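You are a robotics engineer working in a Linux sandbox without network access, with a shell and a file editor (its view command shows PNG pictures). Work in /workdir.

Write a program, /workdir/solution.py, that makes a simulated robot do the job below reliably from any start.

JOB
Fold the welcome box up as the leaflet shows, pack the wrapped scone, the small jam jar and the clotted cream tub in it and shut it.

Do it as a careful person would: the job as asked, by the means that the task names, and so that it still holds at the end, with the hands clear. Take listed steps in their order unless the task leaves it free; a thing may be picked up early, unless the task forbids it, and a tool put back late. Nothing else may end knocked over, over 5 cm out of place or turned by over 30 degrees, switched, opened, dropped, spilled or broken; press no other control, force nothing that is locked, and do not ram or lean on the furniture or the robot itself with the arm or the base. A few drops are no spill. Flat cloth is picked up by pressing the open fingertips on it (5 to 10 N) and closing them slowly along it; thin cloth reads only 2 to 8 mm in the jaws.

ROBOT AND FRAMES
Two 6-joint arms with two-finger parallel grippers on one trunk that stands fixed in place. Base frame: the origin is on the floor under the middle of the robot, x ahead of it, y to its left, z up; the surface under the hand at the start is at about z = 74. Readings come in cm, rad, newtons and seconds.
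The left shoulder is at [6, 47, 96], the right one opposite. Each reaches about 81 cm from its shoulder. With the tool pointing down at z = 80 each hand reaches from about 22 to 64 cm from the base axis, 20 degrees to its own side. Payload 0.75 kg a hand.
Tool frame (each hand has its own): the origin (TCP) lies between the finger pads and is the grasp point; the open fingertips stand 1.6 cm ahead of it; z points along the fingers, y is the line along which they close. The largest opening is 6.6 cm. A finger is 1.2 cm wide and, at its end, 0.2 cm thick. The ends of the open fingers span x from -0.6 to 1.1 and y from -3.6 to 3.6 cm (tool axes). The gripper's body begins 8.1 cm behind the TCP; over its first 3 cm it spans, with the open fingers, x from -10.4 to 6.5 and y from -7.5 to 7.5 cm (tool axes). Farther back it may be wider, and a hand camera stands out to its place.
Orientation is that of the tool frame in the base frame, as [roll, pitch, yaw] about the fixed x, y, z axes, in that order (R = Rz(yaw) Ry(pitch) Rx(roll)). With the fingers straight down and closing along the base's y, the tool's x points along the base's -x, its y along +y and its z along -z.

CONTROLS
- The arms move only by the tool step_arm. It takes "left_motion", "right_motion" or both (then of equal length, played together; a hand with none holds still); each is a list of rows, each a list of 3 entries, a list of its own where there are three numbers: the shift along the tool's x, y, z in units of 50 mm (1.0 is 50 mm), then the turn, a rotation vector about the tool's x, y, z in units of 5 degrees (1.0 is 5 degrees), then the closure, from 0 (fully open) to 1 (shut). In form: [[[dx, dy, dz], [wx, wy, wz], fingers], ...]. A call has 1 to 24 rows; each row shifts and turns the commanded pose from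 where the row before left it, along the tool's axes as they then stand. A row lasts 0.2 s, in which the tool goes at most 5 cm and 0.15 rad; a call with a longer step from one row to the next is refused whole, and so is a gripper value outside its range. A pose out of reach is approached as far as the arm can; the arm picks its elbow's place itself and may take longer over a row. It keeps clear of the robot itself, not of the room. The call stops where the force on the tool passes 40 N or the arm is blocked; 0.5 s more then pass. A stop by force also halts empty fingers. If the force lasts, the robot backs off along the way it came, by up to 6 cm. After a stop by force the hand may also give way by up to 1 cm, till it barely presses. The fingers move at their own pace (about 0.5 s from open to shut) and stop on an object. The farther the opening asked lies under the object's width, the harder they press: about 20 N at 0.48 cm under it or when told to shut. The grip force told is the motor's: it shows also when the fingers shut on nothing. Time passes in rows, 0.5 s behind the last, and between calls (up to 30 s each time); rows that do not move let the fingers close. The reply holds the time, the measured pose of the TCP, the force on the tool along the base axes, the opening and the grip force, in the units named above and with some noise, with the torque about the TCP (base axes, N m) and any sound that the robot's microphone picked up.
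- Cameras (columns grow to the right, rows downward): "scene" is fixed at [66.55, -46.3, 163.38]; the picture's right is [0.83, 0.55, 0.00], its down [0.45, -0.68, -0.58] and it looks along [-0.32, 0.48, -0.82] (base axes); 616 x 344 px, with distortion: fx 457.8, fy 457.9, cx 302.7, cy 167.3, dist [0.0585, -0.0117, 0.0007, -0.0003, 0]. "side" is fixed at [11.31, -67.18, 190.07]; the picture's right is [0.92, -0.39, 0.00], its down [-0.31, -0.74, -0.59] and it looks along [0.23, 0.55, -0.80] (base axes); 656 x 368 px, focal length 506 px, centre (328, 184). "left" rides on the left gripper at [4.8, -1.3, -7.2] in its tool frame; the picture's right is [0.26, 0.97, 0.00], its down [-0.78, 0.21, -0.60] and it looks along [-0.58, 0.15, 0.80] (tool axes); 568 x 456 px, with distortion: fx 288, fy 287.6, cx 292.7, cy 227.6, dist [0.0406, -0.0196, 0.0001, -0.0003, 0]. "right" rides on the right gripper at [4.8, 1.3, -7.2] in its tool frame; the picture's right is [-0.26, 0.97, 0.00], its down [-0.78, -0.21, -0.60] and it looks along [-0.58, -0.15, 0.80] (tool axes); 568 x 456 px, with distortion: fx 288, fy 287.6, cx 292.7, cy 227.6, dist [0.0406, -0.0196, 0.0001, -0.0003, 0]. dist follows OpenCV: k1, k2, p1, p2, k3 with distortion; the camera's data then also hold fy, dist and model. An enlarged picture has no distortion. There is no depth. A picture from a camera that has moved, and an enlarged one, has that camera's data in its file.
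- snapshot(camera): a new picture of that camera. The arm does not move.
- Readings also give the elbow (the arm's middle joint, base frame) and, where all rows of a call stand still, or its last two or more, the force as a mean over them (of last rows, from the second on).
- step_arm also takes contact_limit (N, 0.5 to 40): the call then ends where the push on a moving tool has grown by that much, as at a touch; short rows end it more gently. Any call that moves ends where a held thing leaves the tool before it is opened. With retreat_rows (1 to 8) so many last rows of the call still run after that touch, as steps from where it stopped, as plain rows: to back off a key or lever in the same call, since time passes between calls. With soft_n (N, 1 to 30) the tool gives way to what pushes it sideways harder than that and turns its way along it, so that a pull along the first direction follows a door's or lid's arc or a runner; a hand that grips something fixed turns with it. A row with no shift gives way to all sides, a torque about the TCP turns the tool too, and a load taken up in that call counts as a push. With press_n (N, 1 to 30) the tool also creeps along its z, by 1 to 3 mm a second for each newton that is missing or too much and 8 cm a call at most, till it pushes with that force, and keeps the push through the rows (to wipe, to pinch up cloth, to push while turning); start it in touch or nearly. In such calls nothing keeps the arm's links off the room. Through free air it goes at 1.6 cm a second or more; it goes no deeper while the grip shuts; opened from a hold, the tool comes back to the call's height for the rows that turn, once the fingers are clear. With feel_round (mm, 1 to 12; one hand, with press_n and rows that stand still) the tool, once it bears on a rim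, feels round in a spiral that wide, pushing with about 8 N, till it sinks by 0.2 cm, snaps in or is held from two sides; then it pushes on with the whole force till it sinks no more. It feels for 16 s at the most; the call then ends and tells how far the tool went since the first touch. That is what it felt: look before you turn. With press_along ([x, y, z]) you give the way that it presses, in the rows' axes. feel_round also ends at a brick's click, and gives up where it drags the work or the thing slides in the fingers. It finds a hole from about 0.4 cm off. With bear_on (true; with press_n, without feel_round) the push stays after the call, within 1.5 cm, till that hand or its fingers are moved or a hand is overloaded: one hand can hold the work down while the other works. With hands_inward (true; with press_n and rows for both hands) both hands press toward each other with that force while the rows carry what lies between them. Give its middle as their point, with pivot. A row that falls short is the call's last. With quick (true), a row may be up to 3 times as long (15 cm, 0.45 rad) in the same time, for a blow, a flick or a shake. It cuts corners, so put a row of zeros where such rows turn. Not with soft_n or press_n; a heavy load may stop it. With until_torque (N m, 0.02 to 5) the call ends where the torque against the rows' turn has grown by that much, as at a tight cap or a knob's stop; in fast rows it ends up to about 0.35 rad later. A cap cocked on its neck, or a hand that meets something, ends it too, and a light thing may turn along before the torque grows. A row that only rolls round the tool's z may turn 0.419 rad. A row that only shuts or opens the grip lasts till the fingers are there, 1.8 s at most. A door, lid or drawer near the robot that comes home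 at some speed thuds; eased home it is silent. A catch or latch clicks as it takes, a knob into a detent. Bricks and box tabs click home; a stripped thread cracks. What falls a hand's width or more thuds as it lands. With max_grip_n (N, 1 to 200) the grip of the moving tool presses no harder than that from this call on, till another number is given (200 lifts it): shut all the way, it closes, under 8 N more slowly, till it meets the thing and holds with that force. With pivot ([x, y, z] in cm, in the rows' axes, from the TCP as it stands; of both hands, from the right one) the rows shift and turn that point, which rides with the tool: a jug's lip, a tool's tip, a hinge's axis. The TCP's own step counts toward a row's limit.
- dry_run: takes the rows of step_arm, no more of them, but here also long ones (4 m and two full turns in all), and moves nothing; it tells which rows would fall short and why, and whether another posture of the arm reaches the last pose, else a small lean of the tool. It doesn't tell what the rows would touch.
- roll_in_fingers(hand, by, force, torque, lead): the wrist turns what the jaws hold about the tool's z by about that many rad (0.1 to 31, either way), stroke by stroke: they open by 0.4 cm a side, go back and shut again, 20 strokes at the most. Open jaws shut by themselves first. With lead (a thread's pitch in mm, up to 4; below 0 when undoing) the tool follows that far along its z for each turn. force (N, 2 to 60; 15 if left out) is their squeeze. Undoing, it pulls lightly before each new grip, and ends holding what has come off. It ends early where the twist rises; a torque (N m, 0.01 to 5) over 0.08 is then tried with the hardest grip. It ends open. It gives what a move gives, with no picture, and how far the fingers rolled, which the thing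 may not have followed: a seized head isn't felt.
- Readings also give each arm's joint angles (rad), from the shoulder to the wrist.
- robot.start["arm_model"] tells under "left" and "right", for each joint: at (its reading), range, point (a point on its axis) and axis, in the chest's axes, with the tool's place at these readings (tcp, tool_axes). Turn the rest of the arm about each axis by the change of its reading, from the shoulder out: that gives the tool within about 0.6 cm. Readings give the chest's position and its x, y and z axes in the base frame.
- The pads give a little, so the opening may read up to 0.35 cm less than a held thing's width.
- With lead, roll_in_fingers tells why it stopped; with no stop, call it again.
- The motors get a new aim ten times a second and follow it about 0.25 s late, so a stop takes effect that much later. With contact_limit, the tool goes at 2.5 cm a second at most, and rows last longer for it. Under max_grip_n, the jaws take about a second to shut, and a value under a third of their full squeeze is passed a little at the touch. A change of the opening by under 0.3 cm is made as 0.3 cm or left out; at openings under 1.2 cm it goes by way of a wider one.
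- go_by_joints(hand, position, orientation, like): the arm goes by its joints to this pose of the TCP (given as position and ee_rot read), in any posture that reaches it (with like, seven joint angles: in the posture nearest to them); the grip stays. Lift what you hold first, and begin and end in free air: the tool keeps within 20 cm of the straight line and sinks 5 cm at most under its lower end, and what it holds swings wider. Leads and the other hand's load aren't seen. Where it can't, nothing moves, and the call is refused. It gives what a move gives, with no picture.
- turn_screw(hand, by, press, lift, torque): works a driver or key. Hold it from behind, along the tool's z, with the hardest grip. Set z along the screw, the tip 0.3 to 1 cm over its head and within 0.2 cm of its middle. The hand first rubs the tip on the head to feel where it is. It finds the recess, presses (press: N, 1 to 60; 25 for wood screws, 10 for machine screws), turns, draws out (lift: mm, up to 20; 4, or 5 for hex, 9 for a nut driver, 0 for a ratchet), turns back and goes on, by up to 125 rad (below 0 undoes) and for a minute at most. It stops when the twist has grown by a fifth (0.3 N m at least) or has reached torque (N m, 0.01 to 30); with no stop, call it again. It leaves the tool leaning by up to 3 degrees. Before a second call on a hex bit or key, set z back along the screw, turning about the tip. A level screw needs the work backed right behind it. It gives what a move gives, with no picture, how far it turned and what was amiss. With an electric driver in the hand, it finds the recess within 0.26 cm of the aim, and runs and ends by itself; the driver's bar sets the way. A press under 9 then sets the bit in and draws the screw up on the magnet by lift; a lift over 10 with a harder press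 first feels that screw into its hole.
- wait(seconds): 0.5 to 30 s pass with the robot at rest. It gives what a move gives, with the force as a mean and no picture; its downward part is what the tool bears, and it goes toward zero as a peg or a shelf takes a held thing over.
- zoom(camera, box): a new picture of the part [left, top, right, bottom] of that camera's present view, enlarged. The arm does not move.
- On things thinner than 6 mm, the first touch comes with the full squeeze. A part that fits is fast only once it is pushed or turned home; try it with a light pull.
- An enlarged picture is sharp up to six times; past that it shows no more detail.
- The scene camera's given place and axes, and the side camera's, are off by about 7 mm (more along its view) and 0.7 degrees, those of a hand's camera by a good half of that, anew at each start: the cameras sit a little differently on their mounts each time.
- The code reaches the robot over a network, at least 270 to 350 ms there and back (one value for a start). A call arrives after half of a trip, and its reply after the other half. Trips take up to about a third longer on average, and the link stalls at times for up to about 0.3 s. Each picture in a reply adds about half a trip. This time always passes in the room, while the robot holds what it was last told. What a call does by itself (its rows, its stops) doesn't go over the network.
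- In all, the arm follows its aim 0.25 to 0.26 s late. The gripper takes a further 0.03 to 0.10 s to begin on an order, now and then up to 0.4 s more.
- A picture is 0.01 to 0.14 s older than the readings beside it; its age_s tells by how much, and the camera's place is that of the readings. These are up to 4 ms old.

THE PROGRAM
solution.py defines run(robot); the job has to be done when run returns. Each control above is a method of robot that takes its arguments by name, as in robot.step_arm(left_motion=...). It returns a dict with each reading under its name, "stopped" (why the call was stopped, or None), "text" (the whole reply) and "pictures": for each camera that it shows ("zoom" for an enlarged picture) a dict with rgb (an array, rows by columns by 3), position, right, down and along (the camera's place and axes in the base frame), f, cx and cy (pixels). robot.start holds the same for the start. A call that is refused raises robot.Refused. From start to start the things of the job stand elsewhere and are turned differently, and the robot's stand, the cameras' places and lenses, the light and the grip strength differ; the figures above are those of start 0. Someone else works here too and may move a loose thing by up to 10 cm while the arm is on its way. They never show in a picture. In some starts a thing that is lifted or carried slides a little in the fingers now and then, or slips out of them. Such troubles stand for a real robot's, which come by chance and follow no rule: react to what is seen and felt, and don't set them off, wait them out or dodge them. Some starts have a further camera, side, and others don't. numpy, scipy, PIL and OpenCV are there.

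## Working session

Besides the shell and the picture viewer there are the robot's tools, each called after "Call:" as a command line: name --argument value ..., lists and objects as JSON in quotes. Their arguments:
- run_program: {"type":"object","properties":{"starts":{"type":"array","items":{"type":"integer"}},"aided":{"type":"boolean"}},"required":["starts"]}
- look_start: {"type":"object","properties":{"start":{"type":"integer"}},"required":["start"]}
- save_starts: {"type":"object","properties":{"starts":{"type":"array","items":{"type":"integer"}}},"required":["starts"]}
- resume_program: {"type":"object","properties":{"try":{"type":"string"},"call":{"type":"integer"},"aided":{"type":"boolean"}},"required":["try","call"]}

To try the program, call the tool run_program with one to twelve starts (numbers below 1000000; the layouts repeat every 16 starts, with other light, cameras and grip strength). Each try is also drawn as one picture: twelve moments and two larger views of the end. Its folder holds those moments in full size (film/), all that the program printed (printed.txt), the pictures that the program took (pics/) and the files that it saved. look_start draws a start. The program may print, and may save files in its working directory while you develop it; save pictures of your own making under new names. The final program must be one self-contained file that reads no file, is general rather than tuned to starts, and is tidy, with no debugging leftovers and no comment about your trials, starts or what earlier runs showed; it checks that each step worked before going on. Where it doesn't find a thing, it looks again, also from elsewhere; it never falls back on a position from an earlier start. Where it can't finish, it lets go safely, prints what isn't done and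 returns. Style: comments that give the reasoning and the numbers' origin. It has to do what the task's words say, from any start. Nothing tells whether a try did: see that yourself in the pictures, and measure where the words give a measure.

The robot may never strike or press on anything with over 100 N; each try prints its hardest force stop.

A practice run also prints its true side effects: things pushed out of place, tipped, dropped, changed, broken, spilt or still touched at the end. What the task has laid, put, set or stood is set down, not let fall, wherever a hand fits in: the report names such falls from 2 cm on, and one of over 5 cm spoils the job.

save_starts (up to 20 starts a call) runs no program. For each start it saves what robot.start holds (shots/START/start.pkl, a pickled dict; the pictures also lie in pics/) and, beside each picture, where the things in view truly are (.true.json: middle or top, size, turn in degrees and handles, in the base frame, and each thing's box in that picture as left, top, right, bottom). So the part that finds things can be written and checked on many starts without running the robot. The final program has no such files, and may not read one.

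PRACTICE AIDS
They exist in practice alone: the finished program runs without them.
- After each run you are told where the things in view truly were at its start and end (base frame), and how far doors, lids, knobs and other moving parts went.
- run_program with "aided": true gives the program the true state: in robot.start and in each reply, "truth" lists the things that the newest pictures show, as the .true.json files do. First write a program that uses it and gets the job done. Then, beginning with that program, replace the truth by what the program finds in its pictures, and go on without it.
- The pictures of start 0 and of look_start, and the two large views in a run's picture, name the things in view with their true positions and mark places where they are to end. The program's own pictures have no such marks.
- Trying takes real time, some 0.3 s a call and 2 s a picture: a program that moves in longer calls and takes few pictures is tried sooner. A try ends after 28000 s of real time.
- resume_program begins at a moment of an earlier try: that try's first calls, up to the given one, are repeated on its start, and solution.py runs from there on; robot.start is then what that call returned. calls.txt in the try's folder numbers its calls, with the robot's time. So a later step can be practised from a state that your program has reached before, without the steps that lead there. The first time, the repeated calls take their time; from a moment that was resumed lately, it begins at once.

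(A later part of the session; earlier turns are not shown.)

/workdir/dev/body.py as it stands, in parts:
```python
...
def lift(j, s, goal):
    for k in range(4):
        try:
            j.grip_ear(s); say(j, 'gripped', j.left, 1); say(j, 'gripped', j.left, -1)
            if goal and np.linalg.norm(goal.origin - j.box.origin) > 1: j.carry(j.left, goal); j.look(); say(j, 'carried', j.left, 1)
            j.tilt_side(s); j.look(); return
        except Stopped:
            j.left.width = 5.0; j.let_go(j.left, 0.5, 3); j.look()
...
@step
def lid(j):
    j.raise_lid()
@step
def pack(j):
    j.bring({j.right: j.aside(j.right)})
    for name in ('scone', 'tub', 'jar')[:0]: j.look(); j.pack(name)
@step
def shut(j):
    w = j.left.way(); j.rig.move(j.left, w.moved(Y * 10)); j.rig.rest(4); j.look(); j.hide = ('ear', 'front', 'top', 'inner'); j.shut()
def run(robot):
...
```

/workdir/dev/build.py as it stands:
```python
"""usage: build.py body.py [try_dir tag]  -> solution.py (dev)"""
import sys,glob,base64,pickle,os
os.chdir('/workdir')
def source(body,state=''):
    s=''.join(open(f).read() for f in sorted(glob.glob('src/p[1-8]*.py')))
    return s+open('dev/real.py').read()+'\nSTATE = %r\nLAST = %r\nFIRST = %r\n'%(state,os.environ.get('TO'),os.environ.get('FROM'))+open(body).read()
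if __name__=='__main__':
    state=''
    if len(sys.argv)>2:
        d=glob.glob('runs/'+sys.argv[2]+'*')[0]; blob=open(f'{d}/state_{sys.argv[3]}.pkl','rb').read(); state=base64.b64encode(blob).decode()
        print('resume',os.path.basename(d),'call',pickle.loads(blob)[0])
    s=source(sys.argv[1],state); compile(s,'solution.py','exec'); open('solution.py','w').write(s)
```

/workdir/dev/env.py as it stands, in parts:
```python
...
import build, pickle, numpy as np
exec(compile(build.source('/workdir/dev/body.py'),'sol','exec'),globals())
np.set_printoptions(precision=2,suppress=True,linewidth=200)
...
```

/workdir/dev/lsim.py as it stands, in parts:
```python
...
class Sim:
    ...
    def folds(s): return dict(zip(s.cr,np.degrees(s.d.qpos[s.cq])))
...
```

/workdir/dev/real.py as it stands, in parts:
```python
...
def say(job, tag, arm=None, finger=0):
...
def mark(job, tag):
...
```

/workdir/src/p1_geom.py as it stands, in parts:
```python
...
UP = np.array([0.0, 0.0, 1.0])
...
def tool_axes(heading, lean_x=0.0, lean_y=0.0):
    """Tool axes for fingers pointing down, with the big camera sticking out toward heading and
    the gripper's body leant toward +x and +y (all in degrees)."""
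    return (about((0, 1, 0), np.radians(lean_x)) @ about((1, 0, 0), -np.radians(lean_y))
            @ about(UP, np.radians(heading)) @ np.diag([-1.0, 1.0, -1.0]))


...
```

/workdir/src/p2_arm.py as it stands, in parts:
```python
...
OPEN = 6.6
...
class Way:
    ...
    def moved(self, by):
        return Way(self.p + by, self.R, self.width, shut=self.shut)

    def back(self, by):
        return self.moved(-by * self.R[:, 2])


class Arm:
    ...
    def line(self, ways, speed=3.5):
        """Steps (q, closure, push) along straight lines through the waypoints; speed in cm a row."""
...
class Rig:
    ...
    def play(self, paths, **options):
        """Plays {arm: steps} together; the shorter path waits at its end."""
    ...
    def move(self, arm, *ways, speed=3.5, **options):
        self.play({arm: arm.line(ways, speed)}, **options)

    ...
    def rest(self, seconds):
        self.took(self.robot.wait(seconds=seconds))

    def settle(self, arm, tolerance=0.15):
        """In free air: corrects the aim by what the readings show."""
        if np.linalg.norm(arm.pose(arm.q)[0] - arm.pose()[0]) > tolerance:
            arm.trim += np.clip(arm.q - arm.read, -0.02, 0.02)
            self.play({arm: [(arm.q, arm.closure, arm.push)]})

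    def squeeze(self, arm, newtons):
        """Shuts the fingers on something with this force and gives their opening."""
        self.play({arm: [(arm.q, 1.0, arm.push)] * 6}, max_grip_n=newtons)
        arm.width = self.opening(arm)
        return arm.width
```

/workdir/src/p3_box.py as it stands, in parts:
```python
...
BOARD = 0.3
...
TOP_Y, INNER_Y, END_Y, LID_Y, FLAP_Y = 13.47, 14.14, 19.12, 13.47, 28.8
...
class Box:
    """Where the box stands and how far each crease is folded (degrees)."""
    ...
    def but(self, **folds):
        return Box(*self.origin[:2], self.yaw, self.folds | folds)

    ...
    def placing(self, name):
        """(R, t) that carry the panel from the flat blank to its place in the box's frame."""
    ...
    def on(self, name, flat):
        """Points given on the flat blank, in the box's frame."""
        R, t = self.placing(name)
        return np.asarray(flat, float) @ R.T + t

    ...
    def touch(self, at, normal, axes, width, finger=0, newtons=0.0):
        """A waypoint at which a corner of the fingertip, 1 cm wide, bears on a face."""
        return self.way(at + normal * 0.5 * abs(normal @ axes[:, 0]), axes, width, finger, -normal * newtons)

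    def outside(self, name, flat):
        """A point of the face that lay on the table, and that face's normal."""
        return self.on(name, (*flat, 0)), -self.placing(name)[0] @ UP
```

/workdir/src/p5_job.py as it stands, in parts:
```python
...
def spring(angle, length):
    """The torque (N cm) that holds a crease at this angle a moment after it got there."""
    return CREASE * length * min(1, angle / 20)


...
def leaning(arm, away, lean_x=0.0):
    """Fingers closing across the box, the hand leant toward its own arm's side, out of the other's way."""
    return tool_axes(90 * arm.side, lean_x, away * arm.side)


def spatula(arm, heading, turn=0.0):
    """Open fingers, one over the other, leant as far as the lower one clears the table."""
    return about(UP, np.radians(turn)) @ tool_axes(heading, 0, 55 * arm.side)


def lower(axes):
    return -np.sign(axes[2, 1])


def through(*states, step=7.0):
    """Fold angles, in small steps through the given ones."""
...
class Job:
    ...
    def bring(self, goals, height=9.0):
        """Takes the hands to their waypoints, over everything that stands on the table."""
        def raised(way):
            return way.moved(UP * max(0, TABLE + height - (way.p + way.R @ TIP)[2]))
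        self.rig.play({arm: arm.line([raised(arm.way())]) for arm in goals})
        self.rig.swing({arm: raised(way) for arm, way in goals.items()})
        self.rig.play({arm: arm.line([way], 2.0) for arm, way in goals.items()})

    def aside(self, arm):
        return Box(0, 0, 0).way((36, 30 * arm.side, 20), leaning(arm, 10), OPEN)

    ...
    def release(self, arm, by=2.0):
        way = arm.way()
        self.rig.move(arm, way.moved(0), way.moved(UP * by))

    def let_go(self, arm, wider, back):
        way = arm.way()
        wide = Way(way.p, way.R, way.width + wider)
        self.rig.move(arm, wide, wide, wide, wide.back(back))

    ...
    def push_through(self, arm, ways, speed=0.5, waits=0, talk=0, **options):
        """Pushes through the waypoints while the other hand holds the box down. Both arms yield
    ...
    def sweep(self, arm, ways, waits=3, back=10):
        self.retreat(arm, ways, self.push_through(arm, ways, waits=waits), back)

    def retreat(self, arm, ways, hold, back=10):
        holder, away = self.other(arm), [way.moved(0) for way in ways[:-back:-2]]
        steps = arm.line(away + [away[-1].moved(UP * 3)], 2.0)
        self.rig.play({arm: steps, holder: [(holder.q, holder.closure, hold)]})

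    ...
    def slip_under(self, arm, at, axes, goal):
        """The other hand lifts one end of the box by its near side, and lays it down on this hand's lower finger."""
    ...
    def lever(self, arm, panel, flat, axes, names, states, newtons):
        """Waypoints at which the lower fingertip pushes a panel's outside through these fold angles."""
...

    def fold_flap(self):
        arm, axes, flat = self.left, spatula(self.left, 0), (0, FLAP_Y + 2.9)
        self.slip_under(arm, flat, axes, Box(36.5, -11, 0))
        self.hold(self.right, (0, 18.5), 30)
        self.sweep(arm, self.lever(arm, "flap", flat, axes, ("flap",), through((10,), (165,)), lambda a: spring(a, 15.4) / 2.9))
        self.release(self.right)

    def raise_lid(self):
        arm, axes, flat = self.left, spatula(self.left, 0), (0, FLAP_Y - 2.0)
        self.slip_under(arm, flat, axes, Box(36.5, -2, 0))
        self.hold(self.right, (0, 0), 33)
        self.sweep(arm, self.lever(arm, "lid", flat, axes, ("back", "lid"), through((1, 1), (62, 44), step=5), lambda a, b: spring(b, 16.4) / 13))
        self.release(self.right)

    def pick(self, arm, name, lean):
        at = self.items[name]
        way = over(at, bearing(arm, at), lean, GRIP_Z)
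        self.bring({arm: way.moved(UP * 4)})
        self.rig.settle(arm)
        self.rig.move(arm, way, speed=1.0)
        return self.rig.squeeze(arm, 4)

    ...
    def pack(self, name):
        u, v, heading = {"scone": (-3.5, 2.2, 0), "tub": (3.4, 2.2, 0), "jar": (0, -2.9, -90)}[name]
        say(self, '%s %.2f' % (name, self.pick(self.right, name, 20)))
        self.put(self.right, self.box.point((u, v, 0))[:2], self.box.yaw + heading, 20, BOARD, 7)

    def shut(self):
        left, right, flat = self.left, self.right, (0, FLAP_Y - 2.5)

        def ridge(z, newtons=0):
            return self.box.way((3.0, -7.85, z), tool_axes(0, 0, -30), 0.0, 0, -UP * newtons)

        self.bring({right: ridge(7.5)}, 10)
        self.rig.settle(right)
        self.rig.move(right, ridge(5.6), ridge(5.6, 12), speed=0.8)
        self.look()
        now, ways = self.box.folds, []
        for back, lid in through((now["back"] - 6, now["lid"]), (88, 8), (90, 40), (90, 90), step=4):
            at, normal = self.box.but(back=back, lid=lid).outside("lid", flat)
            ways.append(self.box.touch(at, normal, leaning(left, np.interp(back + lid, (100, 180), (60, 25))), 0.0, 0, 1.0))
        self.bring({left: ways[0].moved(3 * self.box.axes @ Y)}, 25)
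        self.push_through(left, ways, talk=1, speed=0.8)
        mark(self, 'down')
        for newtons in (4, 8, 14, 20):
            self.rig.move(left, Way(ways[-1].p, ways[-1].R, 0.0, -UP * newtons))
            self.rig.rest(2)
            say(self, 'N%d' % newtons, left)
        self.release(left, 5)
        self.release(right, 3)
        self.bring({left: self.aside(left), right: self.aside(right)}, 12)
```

Call:
resume_program --try "062_start5" --call 359 --aided true

```text
start 5: the program ran to its end; ended at 884 s after 71 calls; force stops 0; side effects: none; picture: runs/063_start5/film.png
truly, at the start (base frame, cm): welcome box middle [44.8, 3.0, 74.1], turned -6.0 degrees; wrapped scone middle [61.6, -16.2, 75.5], turned 135.0 degrees; welcome box inside top [44.8, 3.2, 74.3], turned -6.0 degrees; small jam jar middle [44.7, -21.6, 75.6], turned 63.0 degrees; clotted cream tub middle [38.3, -30.2, 75.3], turned -17.0 degrees; welcome box left side middle [33.6, 4.3, 74.1], turned to -0.0 degrees (shut 90.0, open 0.0); welcome box left back ear middle [34.8, 15.0, 74.1], turned to 0.0 degrees (shut 90.0, open 0.0); welcome box back wall middle [46.0, 13.8, 74.1], turned to -0.0 degrees (shut 90.0, open 0.0); welcome box left front ear middle [32.4, -6.4, 74.1], turned to -0.0 degrees (shut 90.0, open 0.0); welcome box front wall middle [43.6, -7.7, 74.1], turned to -0.0 degrees (shut 90.0, open 0.0); welcome box inner wall middle [43.0, -13.6, 74.1], turned to -0.0 degrees (shut 90.0, open 0.0); welcome box left lid wing middle [37.0, 25.5, 74.1], turned to 0.0 degrees (shut 90.0, open 0.0); welcome box wall top middle [43.3, -10.7, 74.1], turned to -0.0 degrees (shut 90.0, open 0.0); welcome box lid middle [47.2, 24.0, 74.1], turned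 to 0.0 degrees (shut 90.0, open 0.0); welcome box right side middle [56.1, 1.8, 74.1], turned to -0.0 degrees (shut 90.0, open 0.0); welcome box right back ear middle [57.2, 12.5, 74.1], turned to 0.0 degrees (shut 90.0, open 0.0)
truly, at the end (base frame, cm): welcome box middle [36.6, -2.5, 74.1], turned 0.0 degrees; wrapped scone middle [61.6, -16.2, 75.5], turned 135.0 degrees; welcome box inside top [36.6, -2.3, 74.3], turned 0.0 degrees; small jam jar middle [54.7, -24.9, 75.6], turned 53.0 degrees; clotted cream tub middle [54.3, -15.9, 75.3], turned -12.0 degrees; welcome box wall top middle [36.5, -10.3, 79.4], turned to 92.8 degrees (shut 90.0, open 0.0); welcome box lid middle [36.7, 6.5, 85.6], turned to 56.6 degrees (shut 90.0, open 0.0); welcome box inner wall middle [36.5, -9.9, 76.8], turned to 86.4 degrees (shut 90.0, open 0.0); welcome box lid flap middle [36.6, 2.1, 91.8], turned to 98.4 degrees (shut 90.0, open 0.0); welcome box left lid wing middle [28.7, 4.6, 85.3], turned to 97.3 degrees (shut 90.0, open 0.0); welcome box right lid wing middle [44.7, 4.4, 85.3], turned to 94.2 degrees (shut 90.0, open 0.0); welcome box back wall middle [36.7, 7.3, 76.3], turned to 51.9 degrees (shut 90.0, open 0.0); welcome box left back ear middle [31.0, 5.4, 76.7], turned to 89.4 degrees (shut 90.0, open 0.0); welcome box right back ear middle [42.4, 5.4, 76.8], turned to 88.3 degrees (shut 90.0, open 0.0); welcome box left side middle [28.0, -2.4, 76.8], turned to 91.1 degrees (shut 90.0, open 0.0); welcome box right side middle [45.2, -2.5, 76.8], turned to 90.5 degrees (shut 90.0, open 0.0)
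truly, parts that move: welcome box left side turns from 90 (shut) to 0 (open) degrees: -0 at the start, -0 to 91.4 on the way, 91.1 at the end; welcome box left back ear turns from 90 (shut) to 0 (open) degrees: 0 at the start, 0 to 90 on the way, 89.4 at the end; welcome box back wall turns from 90 (shut) to 0 (open) degrees: -0 at the start, -8.4 to 90.5 on the way, 51.9 at the end; welcome box left front ear turns from 90 (shut) to 0 (open) degrees: -0 at the start, -0 to -0 on the way, -0 at the end; welcome box front wall turns from 90 (shut) to 0 (open) degrees: -0 at the start, -0 to -0 on the way, -0 at the end; welcome box inner wall turns from 90 (shut) to 0 (open) degrees: -0 at the start, -0 to 86.4 on the way, 86.4 at the end; welcome box left lid wing turns from 90 (shut) to 0 (open) degrees: 0 at the start, 0 to 97.5 on the way, 97.3 at the end; welcome box wall top turns from 90 (shut) to 0 (open) degrees: -0 at the start, -0 to 92.9 on the way, 92.8 at the end
[lid call 359 t=730]
under tip[-0.04, 27.04, 0.52] F[-8, 2, 6] w6.59 box(36.3 -2.7 -0.1 t10) front~90 top=93 inner=86 back=-4 lid=-3 flap=98 fw=94
pushed [-0.  -0.1  0.5] tip[0.12, 7.28, 17.84] F[0, 1, -6] w6.60 box(36.5 -2.4 -0.1 t0) front~90 top=93 inner=86 back=89 lid=8 flap=98 fw=94
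END lid  box(36.5 -2.4 -0.1 t0) front~90 top=93 inner=86 back=61 lid=3 flap=98 fw=94
[pack call 394 t=806]
END pack  box(36.5 -2.4 -0.2 t0) front~90 top=93 inner=86 back=61 lid=3 flap=98 fw=94
[shut call 397 t=811]
g20 tip[0.08, 21.8, 11.88] F[-1, 1, -7] w0.00 box(36.5 -2.4 -0.2 t0) back=44 flap=98 fs=90 fw=94
g19 tip[-0.07, 18.5, 15.08] F[0, 2, -8] w0.00 box(36.5 -2.4 -0.2 t0) back=57 flap=98 fs=90 fw=94
g20 tip[0.12, 14.26, 17.24] F[-9, 4, 2] w0.00 box(36.5 -2.4 -0.2 t0) back=71 lid=3 flap=98 fs=90 fw=94
g20 tip[-0.04, 9.78, 18.32] F[-8, 7, 2] w0.00 box(36.5 -2.4 -0.2 t0) back=83 lid=5 flap=98 fs=90 fw=94
g19 tip[0.02, 5.62, 17.86] F[-8, 9, 2] w0.00 box(36.5 -2.4 -0.2 t0) back=90 lid=13 flap=98 fs=90 fw=94
g20 tip[0.08, 2.4, 16.71] F[-8, 10, 2] w0.00 box(36.5 -2.4 -0.2 t0) back=90 lid=28 flap=98 fs=90 fw=94
g20 tip[0.04, -0.49, 14.64] F[-9, 10, 1] w0.00 box(36.5 -2.4 -0.2 t0) back=90 lid=44 flap=98 fs=90 fw=94
g20 tip[0.03, -2.66, 12.02] F[-9, 12, 1] w0.00 box(36.5 -2.4 -0.2 t0) back=90 lid=59 flap=98 fs=90 fw=94
g20 tip[0.05, -4.13, 9.04] F[-9, 14, 2] w0.00 box(36.5 -2.4 -0.2 t0) back=90 lid=74 flap=98 fs=90 fw=94
g20 tip[-0.0, -4.66, 5.9] F[-10, 16, 3] w0.00 box(36.5 -2.4 -0.2 t0) back=90 lid=89 flap=98 fs=90 fw=94
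pushed [-0.2 -0.1  0.3] tip[-0.0, -4.66, 5.9] F[-10, 16, 3] w0.00 box(36.5 -2.4 -0.2 t0) back=90 lid=89 flap=98 fs=90 fw=94
[down call 417 t=858]
N4 tip[0.09, -4.45, 5.14] F[1, -2, 8] w0.00 box(36.5 -2.4 -0.2 t0) back=90 lid=92 flap=100 fs=90 fw=94
N8 tip[0.09, -4.44, 5.13] F[5, -8, 13] w0.00 box(36.5 -2.4 -0.2 t0) back=90 lid=93 flap=100 fs=90 fw=94
N14 tip[0.07, -4.35, 5.11] F[-5, 7, 17] w0.00 box(36.5 -2.4 -0.2 t0) back=89 lid=94 flap=100 fs=90 fw=94
N20 tip[0.07, -4.35, 5.07] F[0, -3, 25] w0.00 box(36.5 -2.4 -0.2 t0) back=89 lid=94 flap=101 fs=90 fw=94
END shut  box(36.6 -2.5 -0.2 t0) back=52 lid=57 flap=98 fs=90 fw=94
[next call 430 t=884]
```

```bash
cd /workdir
python3 - <<'E'
s=open('src/p5_job.py').read()
a=s.index("    def fold_flap(self):"); b=s.index("    def pick(self")
s=s[:a]+'''    def fold_flap(self):
        arm, axes, flat = self.left, spatula(self.left, 0), (0, FLAP_Y + 2.9)
        self.slip_under(arm, flat, axes, Box(36.5, -11, 0))
        self.hold(self.right, (0, 18.5), 30)
        ways = self.lever(arm, "flap", flat, axes, ("flap",), through((10,), (108,)), lambda a: spring(a, 15.4) / 2.9)
        hold = self.push_through(arm, ways, waits=3)
        away = [way.moved(0) for way in ways[:4:-2]]
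        self.rig.play({arm: arm.line(away + [away[-1].moved(self.box.axes @ Y * 2.5)], 2.0), self.right: [(self.right.q, self.right.closure, hold)]})
        self.release(self.right)

    def raise_lid(self):
        arm, axes, flat = self.left, spatula(self.left, 0), (0, FLAP_Y + 2.6)
        self.hold(self.right, (0, 0), 33)
        flap = self.box.folds["flap"]
        ways = self.lever(arm, "flap", flat, axes, ("back", "lid", "flap"),
                          through((0, 0, flap - 15), (0, 0, flap), (20, 5, flap + 5), (84, 8, flap + 14), step=5), lambda a, b, c: 1.0)
        self.sweep(arm, ways, 2, 12)
        self.release(self.right)

'''+s[b:]
a=s.index("    def shut(self):")
s=s[:a]+'''    def shut(self):
        left, right, spot = self.left, self.right, (0, FLAP_Y - 5.0)

        def ridge(z, newtons=0):
            return self.box.way((0, -7.85, z), leaning(right, 45), 0.0, 0, -UP * newtons)

        def on_lid(back, lid, newtons, along=0.0):
            box = self.box.but(back=back, lid=lid)
            at, normal = box.outside("lid", spot)
            way = self.box.touch(at, normal, leaning(left, np.interp(back + lid, (100, 150), (60, 42))), 0.0, 0, newtons)
            way.push += along * self.box.axes @ box.placing("lid")[0] @ Y
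            return way

        def on_flap(lid, flap, newtons):
            box = self.box.but(back=88, lid=lid, flap=flap)
            at, normal = box.outside("flap", (0, FLAP_Y + 2.2))
            way = self.box.touch(at, normal, leaning(right, 50), 0.0, 0, newtons)
            way.push -= 0.5 * newtons * self.box.axes @ box.placing("flap")[0] @ Y
            return way

        self.bring({right: ridge(7.5)}, 10)
        self.rig.settle(right)
        self.rig.move(right, ridge(5.9), ridge(5.9, 12), speed=0.8)
        self.look()
        now = self.box.folds
        ways = [on_lid(back, lid, 1.5) for back, lid in through((now["back"] - 8, now["lid"]), (88, 8), (90, 52), step=4)]
        self.bring({left: ways[0].moved(3 * self.box.axes @ Y)}, 25)
        self.push_through(left, ways, talk=1, speed=0.8)
        self.rig.move(right, ridge(5.9), ridge(7), ridge(9).moved(-5 * self.box.axes @ Y), speed=1.5)
        self.rig.move(left, on_lid(89, 60, 1.5), on_lid(88, 68, 1.5), speed=0.8)
        self.look()
        say(self, 'ready', left)
        mark(self, 'tuck')
        self.tuck(on_lid, on_flap)

    def tuck(self, on_lid, on_flap):
        left, right, flap = self.left, self.right, self.box.folds["flap"]
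        self.rig.move(right, on_flap(68, flap - 35, 0), speed=1.5)
        self.rig.settle(right)
        for lid, flap, f in through((68, flap - 10, 0), (68, flap, 0), (68, flap + 12, 1), (69, 107, 1), (80, 103, 1), step=8):
            self.rig.play({left: left.line([on_lid(88, lid, 1.5 + 3.5 * f, 4 * f)], 0.3), right: right.line([on_flap(lid, flap, 6 * f)], 0.3)})
            say(self, 'l%.0f f%.0f' % (lid, flap), right)
        away = on_flap(80, 90, 0)
        self.rig.play({left: left.line([on_lid(88, 81, 2)], 0.3), right: right.line([away, away.back(3)], 1.0)})
        say(self, 'in', left)
        for lid in (85, 89, 91, 92):
            self.rig.move(left, on_lid(89, lid, 4), speed=0.4)
            say(self, 'l%.0f' % lid, left)
        self.rig.rest(4)
        self.release(left, 5)
        say(self, 'free')
        self.bring({left: self.aside(left), right: self.aside(right)}, 12)
        self.rig.rest(20)
'''
open('src/p5_job.py','w').write(s)
s=open('dev/body.py').read()
s=s.replace("('scone', 'tub', 'jar')[:0]","('scone', 'tub', 'jar')")
s=s.replace("w = j.left.way(); j.rig.move(j.left, w.moved(Y * 10)); j.rig.rest(4); j.look();","j.look();")
open('dev/body.py','w').write(s)
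E
FROM=flap python3 dev/build.py dev/body.py 062 flap
```

```text
resume 062_start5 call 327
```

Call:
resume_program --try "062_start5" --call 327 --aided true

```text
start 5: the program crashed; ended at 866 s after 91 calls; force stops 1, the hardest at 44 N; side effects: cream tea box roll is still touched; picture: runs/064_start5/film.png
truly, at the start (base frame, cm): welcome box middle [44.8, 3.0, 74.1], turned -6.0 degrees; wrapped scone middle [61.6, -16.2, 75.5], turned 135.0 degrees; welcome box inside top [44.8, 3.2, 74.3], turned -6.0 degrees; small jam jar middle [44.7, -21.6, 75.6], turned 63.0 degrees; clotted cream tub middle [38.3, -30.2, 75.3], turned -17.0 degrees; welcome box left side middle [33.6, 4.3, 74.1], turned to -0.0 degrees (shut 90.0, open 0.0); welcome box left back ear middle [34.8, 15.0, 74.1], turned to 0.0 degrees (shut 90.0, open 0.0); welcome box back wall middle [46.0, 13.8, 74.1], turned to -0.0 degrees (shut 90.0, open 0.0); welcome box left front ear middle [32.4, -6.4, 74.1], turned to -0.0 degrees (shut 90.0, open 0.0); welcome box front wall middle [43.6, -7.7, 74.1], turned to -0.0 degrees (shut 90.0, open 0.0); welcome box inner wall middle [43.0, -13.6, 74.1], turned to -0.0 degrees (shut 90.0, open 0.0); welcome box left lid wing middle [37.0, 25.5, 74.1], turned to 0.0 degrees (shut 90.0, open 0.0); welcome box wall top middle [43.3, -10.7, 74.1], turned to -0.0 degrees (shut 90.0, open 0.0); welcome box lid middle [47.2, 24.0, 74.1], turned to 0.0 degrees (shut 90.0, open 0.0); welcome box right side middle [56.1, 1.8, 74.1], turned to -0.0 degrees (shut 90.0, open 0.0); welcome box right back ear middle [57.2, 12.5, 74.1], turned to 0.0 degrees (shut 90.0, open 0.0)
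truly, at the end (base frame, cm): welcome box middle [36.7, -11.3, 74.1], turned -1.0 degrees; wrapped scone middle [32.9, -9.3, 75.8], turned 105.0 degrees; welcome box inside top [36.7, -11.2, 74.3], turned -1.0 degrees; small jam jar middle [36.7, -14.0, 75.9], turned -62.0 degrees; clotted cream tub middle [39.8, -9.3, 75.6], turned -45.0 degrees; welcome box wall top middle [36.6, -19.1, 79.4], turned to 92.8 degrees (shut 90.0, open 0.0); welcome box lid flap middle [37.0, 18.7, 76.0], turned to 54.7 degrees (shut 90.0, open 0.0); welcome box front wall middle [36.6, -19.5, 76.8], turned to 90.2 degrees (shut 90.0, open 0.0); welcome box inner wall middle [36.6, -18.8, 76.8], turned to 86.4 degrees (shut 90.0, open 0.0); welcome box lid middle [36.9, 9.8, 74.1], turned to 0.0 degrees (shut 90.0, open 0.0); welcome box right lid wing middle [44.8, 10.0, 76.2], turned to 100.4 degrees (shut 90.0, open 0.0); welcome box left lid wing middle [29.0, 10.2, 76.2], turned to 97.4 degrees (shut 90.0, open 0.0); welcome box left side middle [28.1, -11.2, 76.8], turned to 91.3 degrees (shut 90.0, open 0.0); welcome box right side middle [45.3, -11.5, 76.8], turned to 90.5 degrees (shut 90.0, open 0.0); welcome box back wall middle [36.8, -0.5, 74.1], turned to -0.0 degrees (shut 90.0, open 0.0); welcome box left back ear middle [31.1, -3.5, 76.7], turned to 89.9 degrees (shut 90.0, open 0.0)
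truly, parts that move: welcome box left side turns from 90 (shut) to 0 (open) degrees: -0 at the start, -0 to 91.4 on the way, 91.3 at the end; welcome box left back ear turns from 90 (shut) to 0 (open) degrees: 0 at the start, 0 to 89.9 on the way, 89.9 at the end; welcome box back wall turns from 90 (shut) to 0 (open) degrees: -0 at the start, -2.9 to 4 on the way, -0 at the end; welcome box left front ear turns from 90 (shut) to 0 (open) degrees: -0 at the start, -0 to -0 on the way, -0 at the end; welcome box front wall turns from 90 (shut) to 0 (open) degrees: -0 at the start, -0 to 90.2 on the way, 90.2 at the end; welcome box inner wall turns from 90 (shut) to 0 (open) degrees: -0 at the start, -0 to 86.4 on the way, 86.4 at the end; welcome box left lid wing turns from 90 (shut) to 0 (open) degrees: 0 at the start, 0 to 97.5 on the way, 97.4 at the end; welcome box wall top turns from 90 (shut) to 0 (open) degrees: -0 at the start, -0 to 92.9 on the way, 92.8 at the end
[flap call 327 t=670]
under tip[-0.03, 32.05, 0.53] F[-7, 4, 6] w6.59 box(36.5 -11.8 -0.1 t10) front~90 top=93 inner=86 back=-3 lid=-2 fw=100
pushed [0.2 0.2 0.3] tip[-0.03, 28.13, 2.97] F[2, 1, 2] w6.60 box(36.6 -11.5 -0.8 t0) front~90 top=93 inner=86 flap=107 fw=100
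END flap  box(36.6 -11.5 -0.8 t0) front~90 top=93 inner=86 flap=62 fw=100
[lid call 361 t=732]
pushed [-0.1  0.   0.4] tip[-0.06, 5.77, 21.41] F[8, -9, -3] w6.59 box(36.7 -11.4 -0.8 t0) front~90 top=93 inner=86 flap=62 fw=100
END lid  box(36.7 -11.3 -1.0 t0) front~90 top=93 inner=86 flap=62 fw=100
[pack call 376 t=776]
scone 5.46  box(36.7 -11.3 -1.0 t0) front~90 top=93 inner=86 flap=62 fw=100
tub 4.97  box(36.7 -11.3 -1.0 t0) front~90 top=93 inner=86 flap=62 fw=100
jar 4.00  box(36.7 -11.3 -1.0 t0) front~90 top=93 inner=86 flap=62 fw=100
END pack  box(36.7 -11.3 -1.0 t0) front~90 top=93 inner=86 flap=62 fw=100
[shut call 411 t=849]
   STOP stopped in row 14 (left hand): the force on the tool passed its limit at 44 N (the readings are from after the stop); the commanded pose is now the measured one
Traceback (most recent call last):
  File "solution.py", line 1044, in run
    true_look(j); j.at = f.__name__; mark(j, j.at); f(j); say(j, 'END ' + j.at)
                                                    ~^^^
  File "solution.py", line 1040, in shut
    j.look(); j.hide = ('ear', 'front', 'top', 'inner'); j.shut()
                                                         ~~~~~~^^
  File "solution.py", line 836, in shut
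    self.bring({left: ways[0].moved(3 * self.box.axes @ Y)}, 25)
    ~~~~~~~~~~^^^^^^^^^^^^^^^^^^^^^^^^^^^^^^^^^^^^^^^^^^^^^^^^^^
  File "solution.py", line 477, in bring
    self.rig.play({arm: arm.line([way], 2.0) for arm, way in goals.items()})
    ~~~~~~~~~~~~~^^^^^^^^^^^^^^^^^^^^^^^^^^^^^^^^^^^^^^^^^^^^^^^^^^^^^^^^^^^
  File "solution.py", line 283, in play
    raise Stopped(reply["stopped"])
<run_path>.Stopped: stopped in row 14 (left hand): the force on the tool passed its limit at 44 N (the readings are from after the stop); the commanded pose is now the measured one
```

```bash
cd /workdir; python3 - <<'E'
s=open('src/p5_job.py').read()
s=s.replace("""through((0, 0, flap - 15), (0, 0, flap), (20, 5, flap + 5), (84, 8, flap + 14), step=5), lambda a, b, c: 1.0)
        self.sweep(arm, ways, 2, 12)""","""through((0, 0, flap - 15), (0, 0, flap + 20), (10, 4, flap + 28), (84, 8, flap + 20), step=5), lambda a, b, c: 4.0 * (c > flap))
        self.retreat(arm, ways, self.push_through(arm, ways, waits=2, talk=1), 12)""")
open('src/p5_job.py','w').write(s)
E
FROM=lid TO=lid python3 dev/build.py dev/body.py 064 lid
```

```text
resume 064_start5 call 361
```

Call:
resume_program --try "064_start5" --call 361 --aided true

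```text
start 5: the program ran to its end; ended at 779 s after 18 calls; force stops 0; side effects: none; picture: runs/065_start5/film.png
truly, at the start (base frame, cm): welcome box middle [44.8, 3.0, 74.1], turned -6.0 degrees; wrapped scone middle [61.6, -16.2, 75.5], turned 135.0 degrees; welcome box inside top [44.8, 3.2, 74.3], turned -6.0 degrees; small jam jar middle [44.7, -21.6, 75.6], turned 63.0 degrees; clotted cream tub middle [38.3, -30.2, 75.3], turned -17.0 degrees; welcome box left side middle [33.6, 4.3, 74.1], turned to -0.0 degrees (shut 90.0, open 0.0); welcome box left back ear middle [34.8, 15.0, 74.1], turned to 0.0 degrees (shut 90.0, open 0.0); welcome box back wall middle [46.0, 13.8, 74.1], turned to -0.0 degrees (shut 90.0, open 0.0); welcome box left front ear middle [32.4, -6.4, 74.1], turned to -0.0 degrees (shut 90.0, open 0.0); welcome box front wall middle [43.6, -7.7, 74.1], turned to -0.0 degrees (shut 90.0, open 0.0); welcome box inner wall middle [43.0, -13.6, 74.1], turned to -0.0 degrees (shut 90.0, open 0.0); welcome box left lid wing middle [37.0, 25.5, 74.1], turned to 0.0 degrees (shut 90.0, open 0.0); welcome box wall top middle [43.3, -10.7, 74.1], turned to -0.0 degrees (shut 90.0, open 0.0); welcome box lid middle [47.2, 24.0, 74.1], turned to 0.0 degrees (shut 90.0, open 0.0); welcome box right side middle [56.1, 1.8, 74.1], turned to -0.0 degrees (shut 90.0, open 0.0); welcome box right back ear middle [57.2, 12.5, 74.1], turned to 0.0 degrees (shut 90.0, open 0.0)
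truly, at the end (base frame, cm): welcome box middle [36.6, -11.4, 74.2], turned -1.0 degrees; wrapped scone middle [61.6, -16.2, 75.5], turned 135.0 degrees; welcome box inside top [36.6, -11.2, 74.3], turned -1.0 degrees; small jam jar middle [54.7, -24.9, 75.6], turned 53.0 degrees; clotted cream tub middle [54.3, -15.9, 75.3], turned -12.0 degrees; welcome box inner wall middle [36.5, -18.9, 76.8], turned to 86.4 degrees (shut 90.0, open 0.0); welcome box wall top middle [36.5, -19.3, 79.4], turned to 92.8 degrees (shut 90.0, open 0.0); welcome box front wall middle [36.4, -19.6, 76.8], turned to 89.5 degrees (shut 90.0, open 0.0); welcome box left side middle [28.0, -11.3, 76.8], turned to 91.3 degrees (shut 90.0, open 0.0); welcome box right side middle [45.2, -11.5, 76.8], turned to 90.5 degrees (shut 90.0, open 0.0); welcome box left back ear middle [31.0, -3.5, 76.7], turned to 89.9 degrees (shut 90.0, open 0.0); welcome box right back ear middle [42.4, -3.6, 76.8], turned to 87.9 degrees (shut 90.0, open 0.0); welcome box back wall middle [36.7, -0.6, 74.2], turned to 0.0 degrees (shut 90.0, open 0.0); welcome box lid middle [36.8, 9.7, 74.1], turned to -0.0 degrees (shut 90.0, open 0.0); welcome box right lid wing middle [44.7, 9.9, 76.2], turned to 100.4 degrees (shut 90.0, open 0.0); welcome box left lid wing middle [28.9, 10.1, 76.2], turned to 97.4 degrees (shut 90.0, open 0.0)
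truly, parts that move: welcome box left side turns from 90 (shut) to 0 (open) degrees: -0 at the start, -0 to 91.3 on the way, 91.3 at the end; welcome box left back ear turns from 90 (shut) to 0 (open) degrees: 0 at the start, 0 to 89.9 on the way, 89.9 at the end; welcome box back wall turns from 90 (shut) to 0 (open) degrees: -0 at the start, -2.9 to 4.2 on the way, 0 at the end; welcome box left front ear turns from 90 (shut) to 0 (open) degrees: -0 at the start, -0 to -0 on the way, -0 at the end; welcome box front wall turns from 90 (shut) to 0 (open) degrees: -0 at the start, -0 to 89.5 on the way, 89.5 at the end; welcome box inner wall turns from 90 (shut) to 0 (open) degrees: -0 at the start, -0 to 86.4 on the way, 86.4 at the end; welcome box left lid wing turns from 90 (shut) to 0 (open) degrees: 0 at the start, 0 to 97.4 on the way, 97.4 at the end; welcome box wall top turns from 90 (shut) to 0 (open) degrees: -0 at the start, -0 to 92.9 on the way, 92.8 at the end
[lid call 361 t=732]
g0 tip[-0.04, 30.22, 2.12] F[-2, 3, -7] w6.60 box(36.6 -11.5 -0.8 t0) front=90 top=93 inner=86 flap=62 fw=100
g0 tip[-0.05, 29.23, 2.75] F[-1, 4, -6] w6.60 box(36.6 -11.5 -0.8 t0) front=90 top=93 inner=86 flap=85 fw=100
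g0 tip[-0.2, 28.44, 5.35] F[-1, 4, -8] w6.60 box(36.6 -11.4 -1.0 t0) front=90 top=93 inner=86 back=4 lid=6 flap=88 fw=100
g0 tip[-0.12, 26.37, 10.02] F[-1, 1, -7] w6.59 box(36.6 -11.4 -0.8 t0) front=90 top=93 inner=86 flap=62 fw=100
g0 tip[-0.13, 22.97, 14.9] F[0, 2, -7] w6.59 box(36.6 -11.4 -0.8 t0) front=90 top=93 inner=86 flap=62 fw=100
g0 tip[-0.09, 17.83, 18.56] F[-9, 9, 0] w6.59 box(36.6 -11.4 -0.8 t0) front=90 top=93 inner=86 flap=62 fw=100
g0 tip[0.01, 12.04, 20.51] F[-9, 9, 0] w6.59 box(36.6 -11.4 -0.8 t0) front=90 top=93 inner=86 flap=62 fw=100
g0 tip[0.14, 5.7, 20.57] F[-9, 10, -1] w6.59 box(36.6 -11.4 -0.8 t0) front=90 top=93 inner=86 flap=62 fw=100
g0 tip[-0.12, 5.64, 20.5] F[10, -10, -1] w6.59 box(36.6 -11.4 -0.8 t0) front=90 top=93 inner=86 flap=62 fw=100
g0 tip[-0.09, 5.49, 20.66] F[3, -4, 0] w6.59 box(36.6 -11.4 -1.0 t0) front=90 top=93 inner=86 flap=62 fw=100
pushed [-0.   0.1  0.7] tip[-0.09, 5.49, 20.66] F[3, -4, 0] w6.59 box(36.6 -11.4 -1.0 t0) front=90 top=93 inner=86 flap=62 fw=100
END lid  box(36.6 -11.4 -1.0 t0) front=90 top=93 inner=86 flap=62 fw=100
[pack call 379 t=778]
```

```bash
cd /workdir; ls runs/065_start5/film | head -30; tail -20 runs/065_start5/calls.txt | cut -c1-100
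```

```text
00_668s.png
01_668s.png
02_704s.png
03_704s.png
04_704s.png
05_704s.png
06_742s.png
07_742s.png
08_742s.png
09_742s.png
10_779s.png
11_779s.png
360 729.8 s step_arm
361 731.9 s step_arm
362 733.3 s step_arm
363 735.4 s step_arm
364 737.1 s step_arm
365 739.6 s step_arm
366 742.3 s step_arm
367 744.0 s step_arm
368 746.3 s step_arm
369 749.7 s step_arm
370 753.8 s step_arm
371 757.9 s step_arm
372 762.0 s step_arm
373 766.2 s step_arm
374 767.2 s step_arm
375 769.6 s wait
376 770.6 s step_arm
377 773.0 s wait
378 776.5 s step_arm
379 778.5 s step_arm
```

View /workdir/runs/065_start5/film.png

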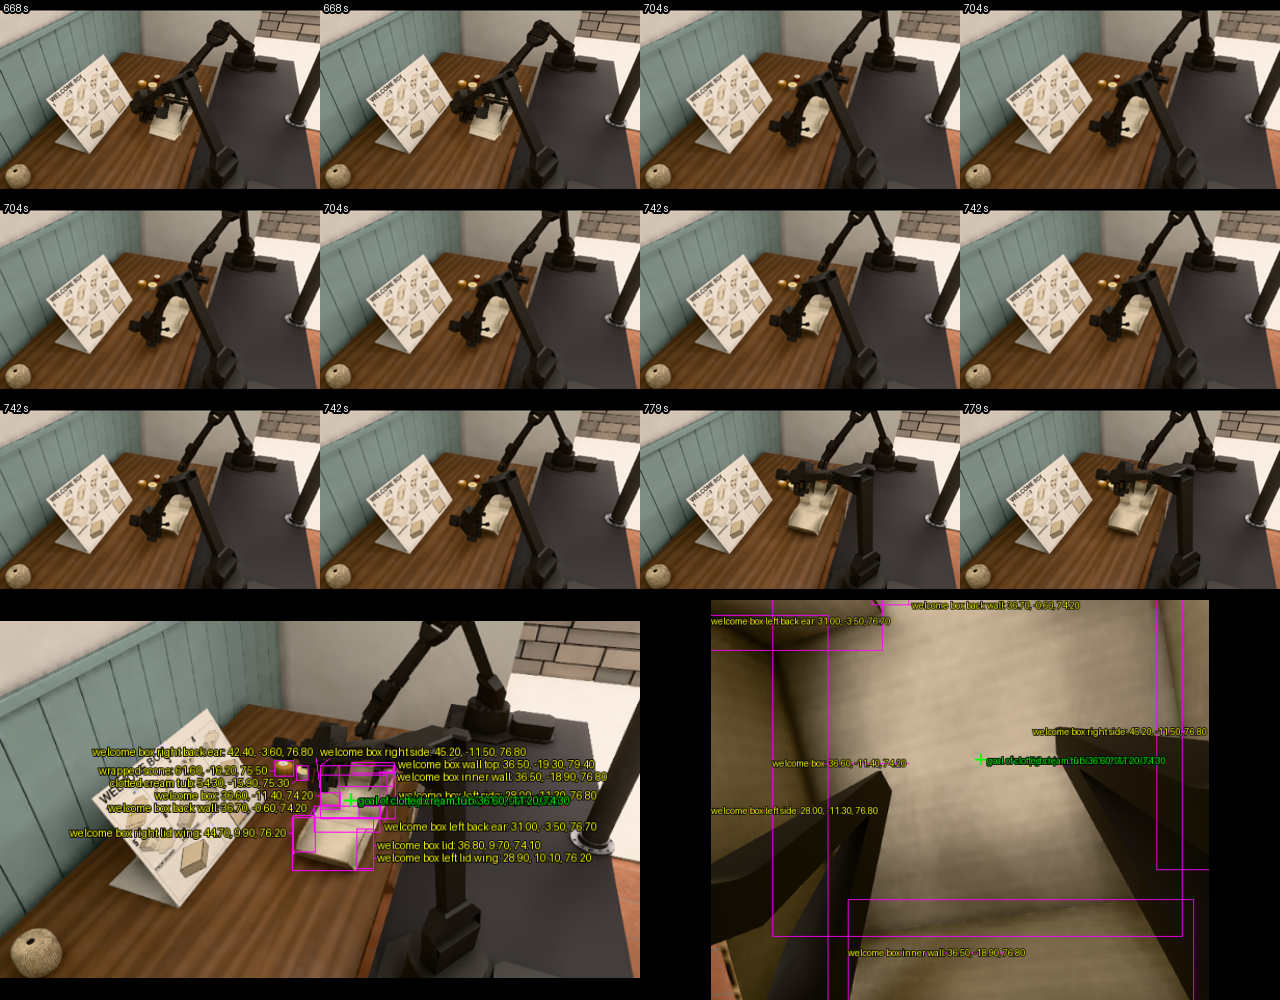

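```bash
cd /workdir; python3 - <<'E'
s=open('src/p5_job.py').read()
a=s.index("    def fold_flap(self):"); b=s.index("    def pick(self")
s=s[:a]+'''    def fold_flap(self):
        arm, flat = self.left, (0, FLAP_Y + 2.6)

        def pinch(back, lid, flap, width, shut=False, pull=0):
            at = self.box.but(back=back, lid=lid, flap=flap).on("flap", (*flat, BOARD / 2))
            return self.box.way(at, tool_axes(0, 0, 90 - back - lid - flap), width, 0 if shut else lower(spatula(arm, 0)), Y * pull, shut)

        self.slip_under(arm, flat, spatula(arm, 0), Box(36.5, 3, 0))
        self.hold(self.right, (0, -1), 38)
        self.rig.move(arm, pinch(12, 6, 17, OPEN), pinch(12, 6, 17, 1.3), speed=0.8)
        width = self.rig.squeeze(arm, 20)
        say(self, 'pinched', arm)
        self.rig.move(arm, *[pinch(*state, width, True, 3) for state in through((12, 6, 17), (3, 1, 108))], speed=0.5)
        self.rig.rest(5)
        say(self, 'hook', arm)
        self.rig.move(arm, *[pinch(*state, width, True) for state in through((3, 1, 108), (20, 6, 75), (70, 6, 62))], speed=0.7)
        self.rig.rest(4)
        say(self, 'wall', arm)
        self.rig.move(arm, *[pinch(*state, width, True) for state in through((70, 6, 62), (32, 3, 62))], speed=1.5)
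        self.let_go(arm, 2.5, 4)
        self.release(self.right)

'''+s[b:]
open('src/p5_job.py','w').write(s)
s=open('dev/body.py').read()
s=s.replace("""@step
def lid(j):
    j.raise_lid()
""","")
s=s.replace("""def pack(j):
    j.bring({j.right: j.aside(j.right)})""","""def pack(j):
    j.bring({j.right: j.aside(j.right), j.left: j.aside(j.left).moved(Y * 8 + UP * 5)})""")
open('dev/body.py','w').write(s)
E
FROM=flap python3 dev/build.py dev/body.py 062 flap
```

```text
resume 062_start5 call 327
```

Call:
resume_program --try "062_start5" --call 327 --aided true

```text
start 5: the program crashed; ended at 733 s after 28 calls; force stops 0; side effects: cream tea box is still touched; cream tea box flap is still touched; cream tea box inner is still touched; picture: runs/066_start5/film.png
truly, at the start (base frame, cm): welcome box middle [44.8, 3.0, 74.1], turned -6.0 degrees; wrapped scone middle [61.6, -16.2, 75.5], turned 135.0 degrees; welcome box inside top [44.8, 3.2, 74.3], turned -6.0 degrees; small jam jar middle [44.7, -21.6, 75.6], turned 63.0 degrees; clotted cream tub middle [38.3, -30.2, 75.3], turned -17.0 degrees; welcome box left side middle [33.6, 4.3, 74.1], turned to -0.0 degrees (shut 90.0, open 0.0); welcome box left back ear middle [34.8, 15.0, 74.1], turned to 0.0 degrees (shut 90.0, open 0.0); welcome box back wall middle [46.0, 13.8, 74.1], turned to -0.0 degrees (shut 90.0, open 0.0); welcome box left front ear middle [32.4, -6.4, 74.1], turned to -0.0 degrees (shut 90.0, open 0.0); welcome box front wall middle [43.6, -7.7, 74.1], turned to -0.0 degrees (shut 90.0, open 0.0); welcome box inner wall middle [43.0, -13.6, 74.1], turned to -0.0 degrees (shut 90.0, open 0.0); welcome box left lid wing middle [37.0, 25.5, 74.1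], turned to 0.0 degrees (shut 90.0, open 0.0); welcome box wall top middle [43.3, -10.7, 74.1], turned to -0.0 degrees (shut 90.0, open 0.0); welcome box lid middle [47.2, 24.0, 74.1], turned to 0.0 degrees (shut 90.0, open 0.0); welcome box right side middle [56.1, 1.8, 74.1], turned to -0.0 degrees (shut 90.0, open 0.0); welcome box right back ear middle [57.2, 12.5, 74.1], turned to 0.0 degrees (shut 90.0, open 0.0)
truly, at the end (base frame, cm): welcome box middle [36.7, 2.6, 74.1], turned 0.0 degrees; wrapped scone middle [61.6, -16.2, 75.5], turned 135.0 degrees; welcome box inside top [36.7, 2.7, 74.3], turned 0.0 degrees; small jam jar middle [54.7, -24.9, 75.6], turned 53.0 degrees; clotted cream tub middle [54.3, -15.9, 75.3], turned -12.0 degrees; welcome box lid flap middle [36.8, 30.4, 77.9], turned to 105.2 degrees (shut 90.0, open 0.0); welcome box inner wall middle [36.6, -4.9, 76.8], turned to 86.4 degrees (shut 90.0, open 0.0); welcome box wall top middle [36.6, -5.3, 79.4], turned to 92.8 degrees (shut 90.0, open 0.0); welcome box lid middle [36.8, 23.6, 75.1], turned to 4.3 degrees (shut 90.0, open 0.0); welcome box left side middle [28.1, 2.6, 76.8], turned to 91.3 degrees (shut 90.0, open 0.0); welcome box right side middle [45.3, 2.5, 76.8], turned to 90.5 degrees (shut 90.0, open 0.0); welcome box right lid wing middle [44.6, 23.7, 77.1], turned to 100.4 degrees (shut 90.0, open 0.0); welcome box left lid wing middle [28.8, 23.8, 77.1], turned to 97.4 degrees (shut 90.0, open 0.0); welcome box left back ear middle [31.0, 10.4, 76.7], turned to 89.8 degrees (shut 90.0, open 0.0); welcome box right back ear middle [42.4, 10.4, 76.8], turned to 87.8 degrees (shut 90.0, open 0.0); welcome box back wall middle [36.7, 13.4, 74.2], turned to 1.6 degrees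 (shut 90.0, open 0.0)
truly, parts that move: welcome box left side turns from 90 (shut) to 0 (open) degrees: -0 at the start, -0 to 91.3 on the way, 91.3 at the end; welcome box left back ear turns from 90 (shut) to 0 (open) degrees: 0 at the start, 0 to 89.9 on the way, 89.8 at the end; welcome box back wall turns from 90 (shut) to 0 (open) degrees: -0 at the start, -2.3 to 11.6 on the way, 1.6 at the end; welcome box left front ear turns from 90 (shut) to 0 (open) degrees: -0 at the start, -0 to -0 on the way, -0 at the end; welcome box front wall turns from 90 (shut) to 0 (open) degrees: -0 at the start, -0 to 89.5 on the way, 89.5 at the end; welcome box inner wall turns from 90 (shut) to 0 (open) degrees: -0 at the start, -0 to 86.4 on the way, 86.4 at the end; welcome box left lid wing turns from 90 (shut) to 0 (open) degrees: 0 at the start, 0 to 97.4 on the way, 97.4 at the end; welcome box wall top turns from 90 (shut) to 0 (open) degrees: -0 at the start, -0 to 92.9 on the way, 92.8 at the end
[flap call 327 t=670]
under tip[-0.15, 31.83, 0.24] F[7, 2, -9] w6.59 box(36.6 2.4 -0.1 t9) front=90 top=93 inner=86 back=-2 fw=100
pinched tip[0.0, 29.71, 7.79] F[-3, 0, 4] w0.22 box(36.7 2.5 0.0 t0) front~90 top=93 inner=86 back=11 lid=10 flap=12 fw=100
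hook tip[-0.01, 27.8, 3.83] F[-6, 3, 3] w0.20 box(36.7 2.6 0.0 t0) front~90 top=93 inner=86 lid=4 flap=105 fw=100
Traceback (most recent call last):
  File "solution.py", line 1044, in run
    true_look(j); j.at = f.__name__; mark(j, j.at); f(j); say(j, 'END ' + j.at)
                                                    ~^^^
  File "solution.py", line 1033, in flap
    j.fold_flap()
    ~~~~~~~~~~~^^
  File "solution.py", line 783, in fold_flap
    self.rig.move(arm, *[pinch(*state, width, True) for state in through((3, 1, 108), (20, 6, 75), (70, 6, 62))], speed=0.7)
    ~~~~~~~~~~~~~^^^^^^^^^^^^^^^^^^^^^^^^^^^^^^^^^^^^^^^^^^^^^^^^^^^^^^^^^^^^^^^^^^^^^^^^^^^^^^^^^^^^^^^^^^^^^^^^^^^^^^^^^^^
  File "solution.py", line 290, in move
    self.play({arm: arm.line(ways, speed)}, **options)
                    ~~~~~~~~^^^^^^^^^^^^^
  File "solution.py", line 209, in line
    raise Trouble(f"the {self.name} hand cannot reach {np.round(way.p).tolist()}")
<run_path>.Trouble: the left hand cannot reach [37.0, 13.0, 97.0]
```

```bash
cd /workdir; sed -i 's/spatula(arm, 0), Box(36.5, 3, 0))/spatula(arm, 0), Box(35.5, 5, 0))/; s/(20, 6, 75), (70, 6, 62))\]/(20, 6, 75), (66, 6, 62))]/; s/through((70, 6, 62), (32, 3, 62))/through((66, 6, 62), (30, 3, 62))/' src/p5_job.py; FROM=flap python3 dev/build.py dev/body.py 062 flap
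```

```text
resume 062_start5 call 327
```

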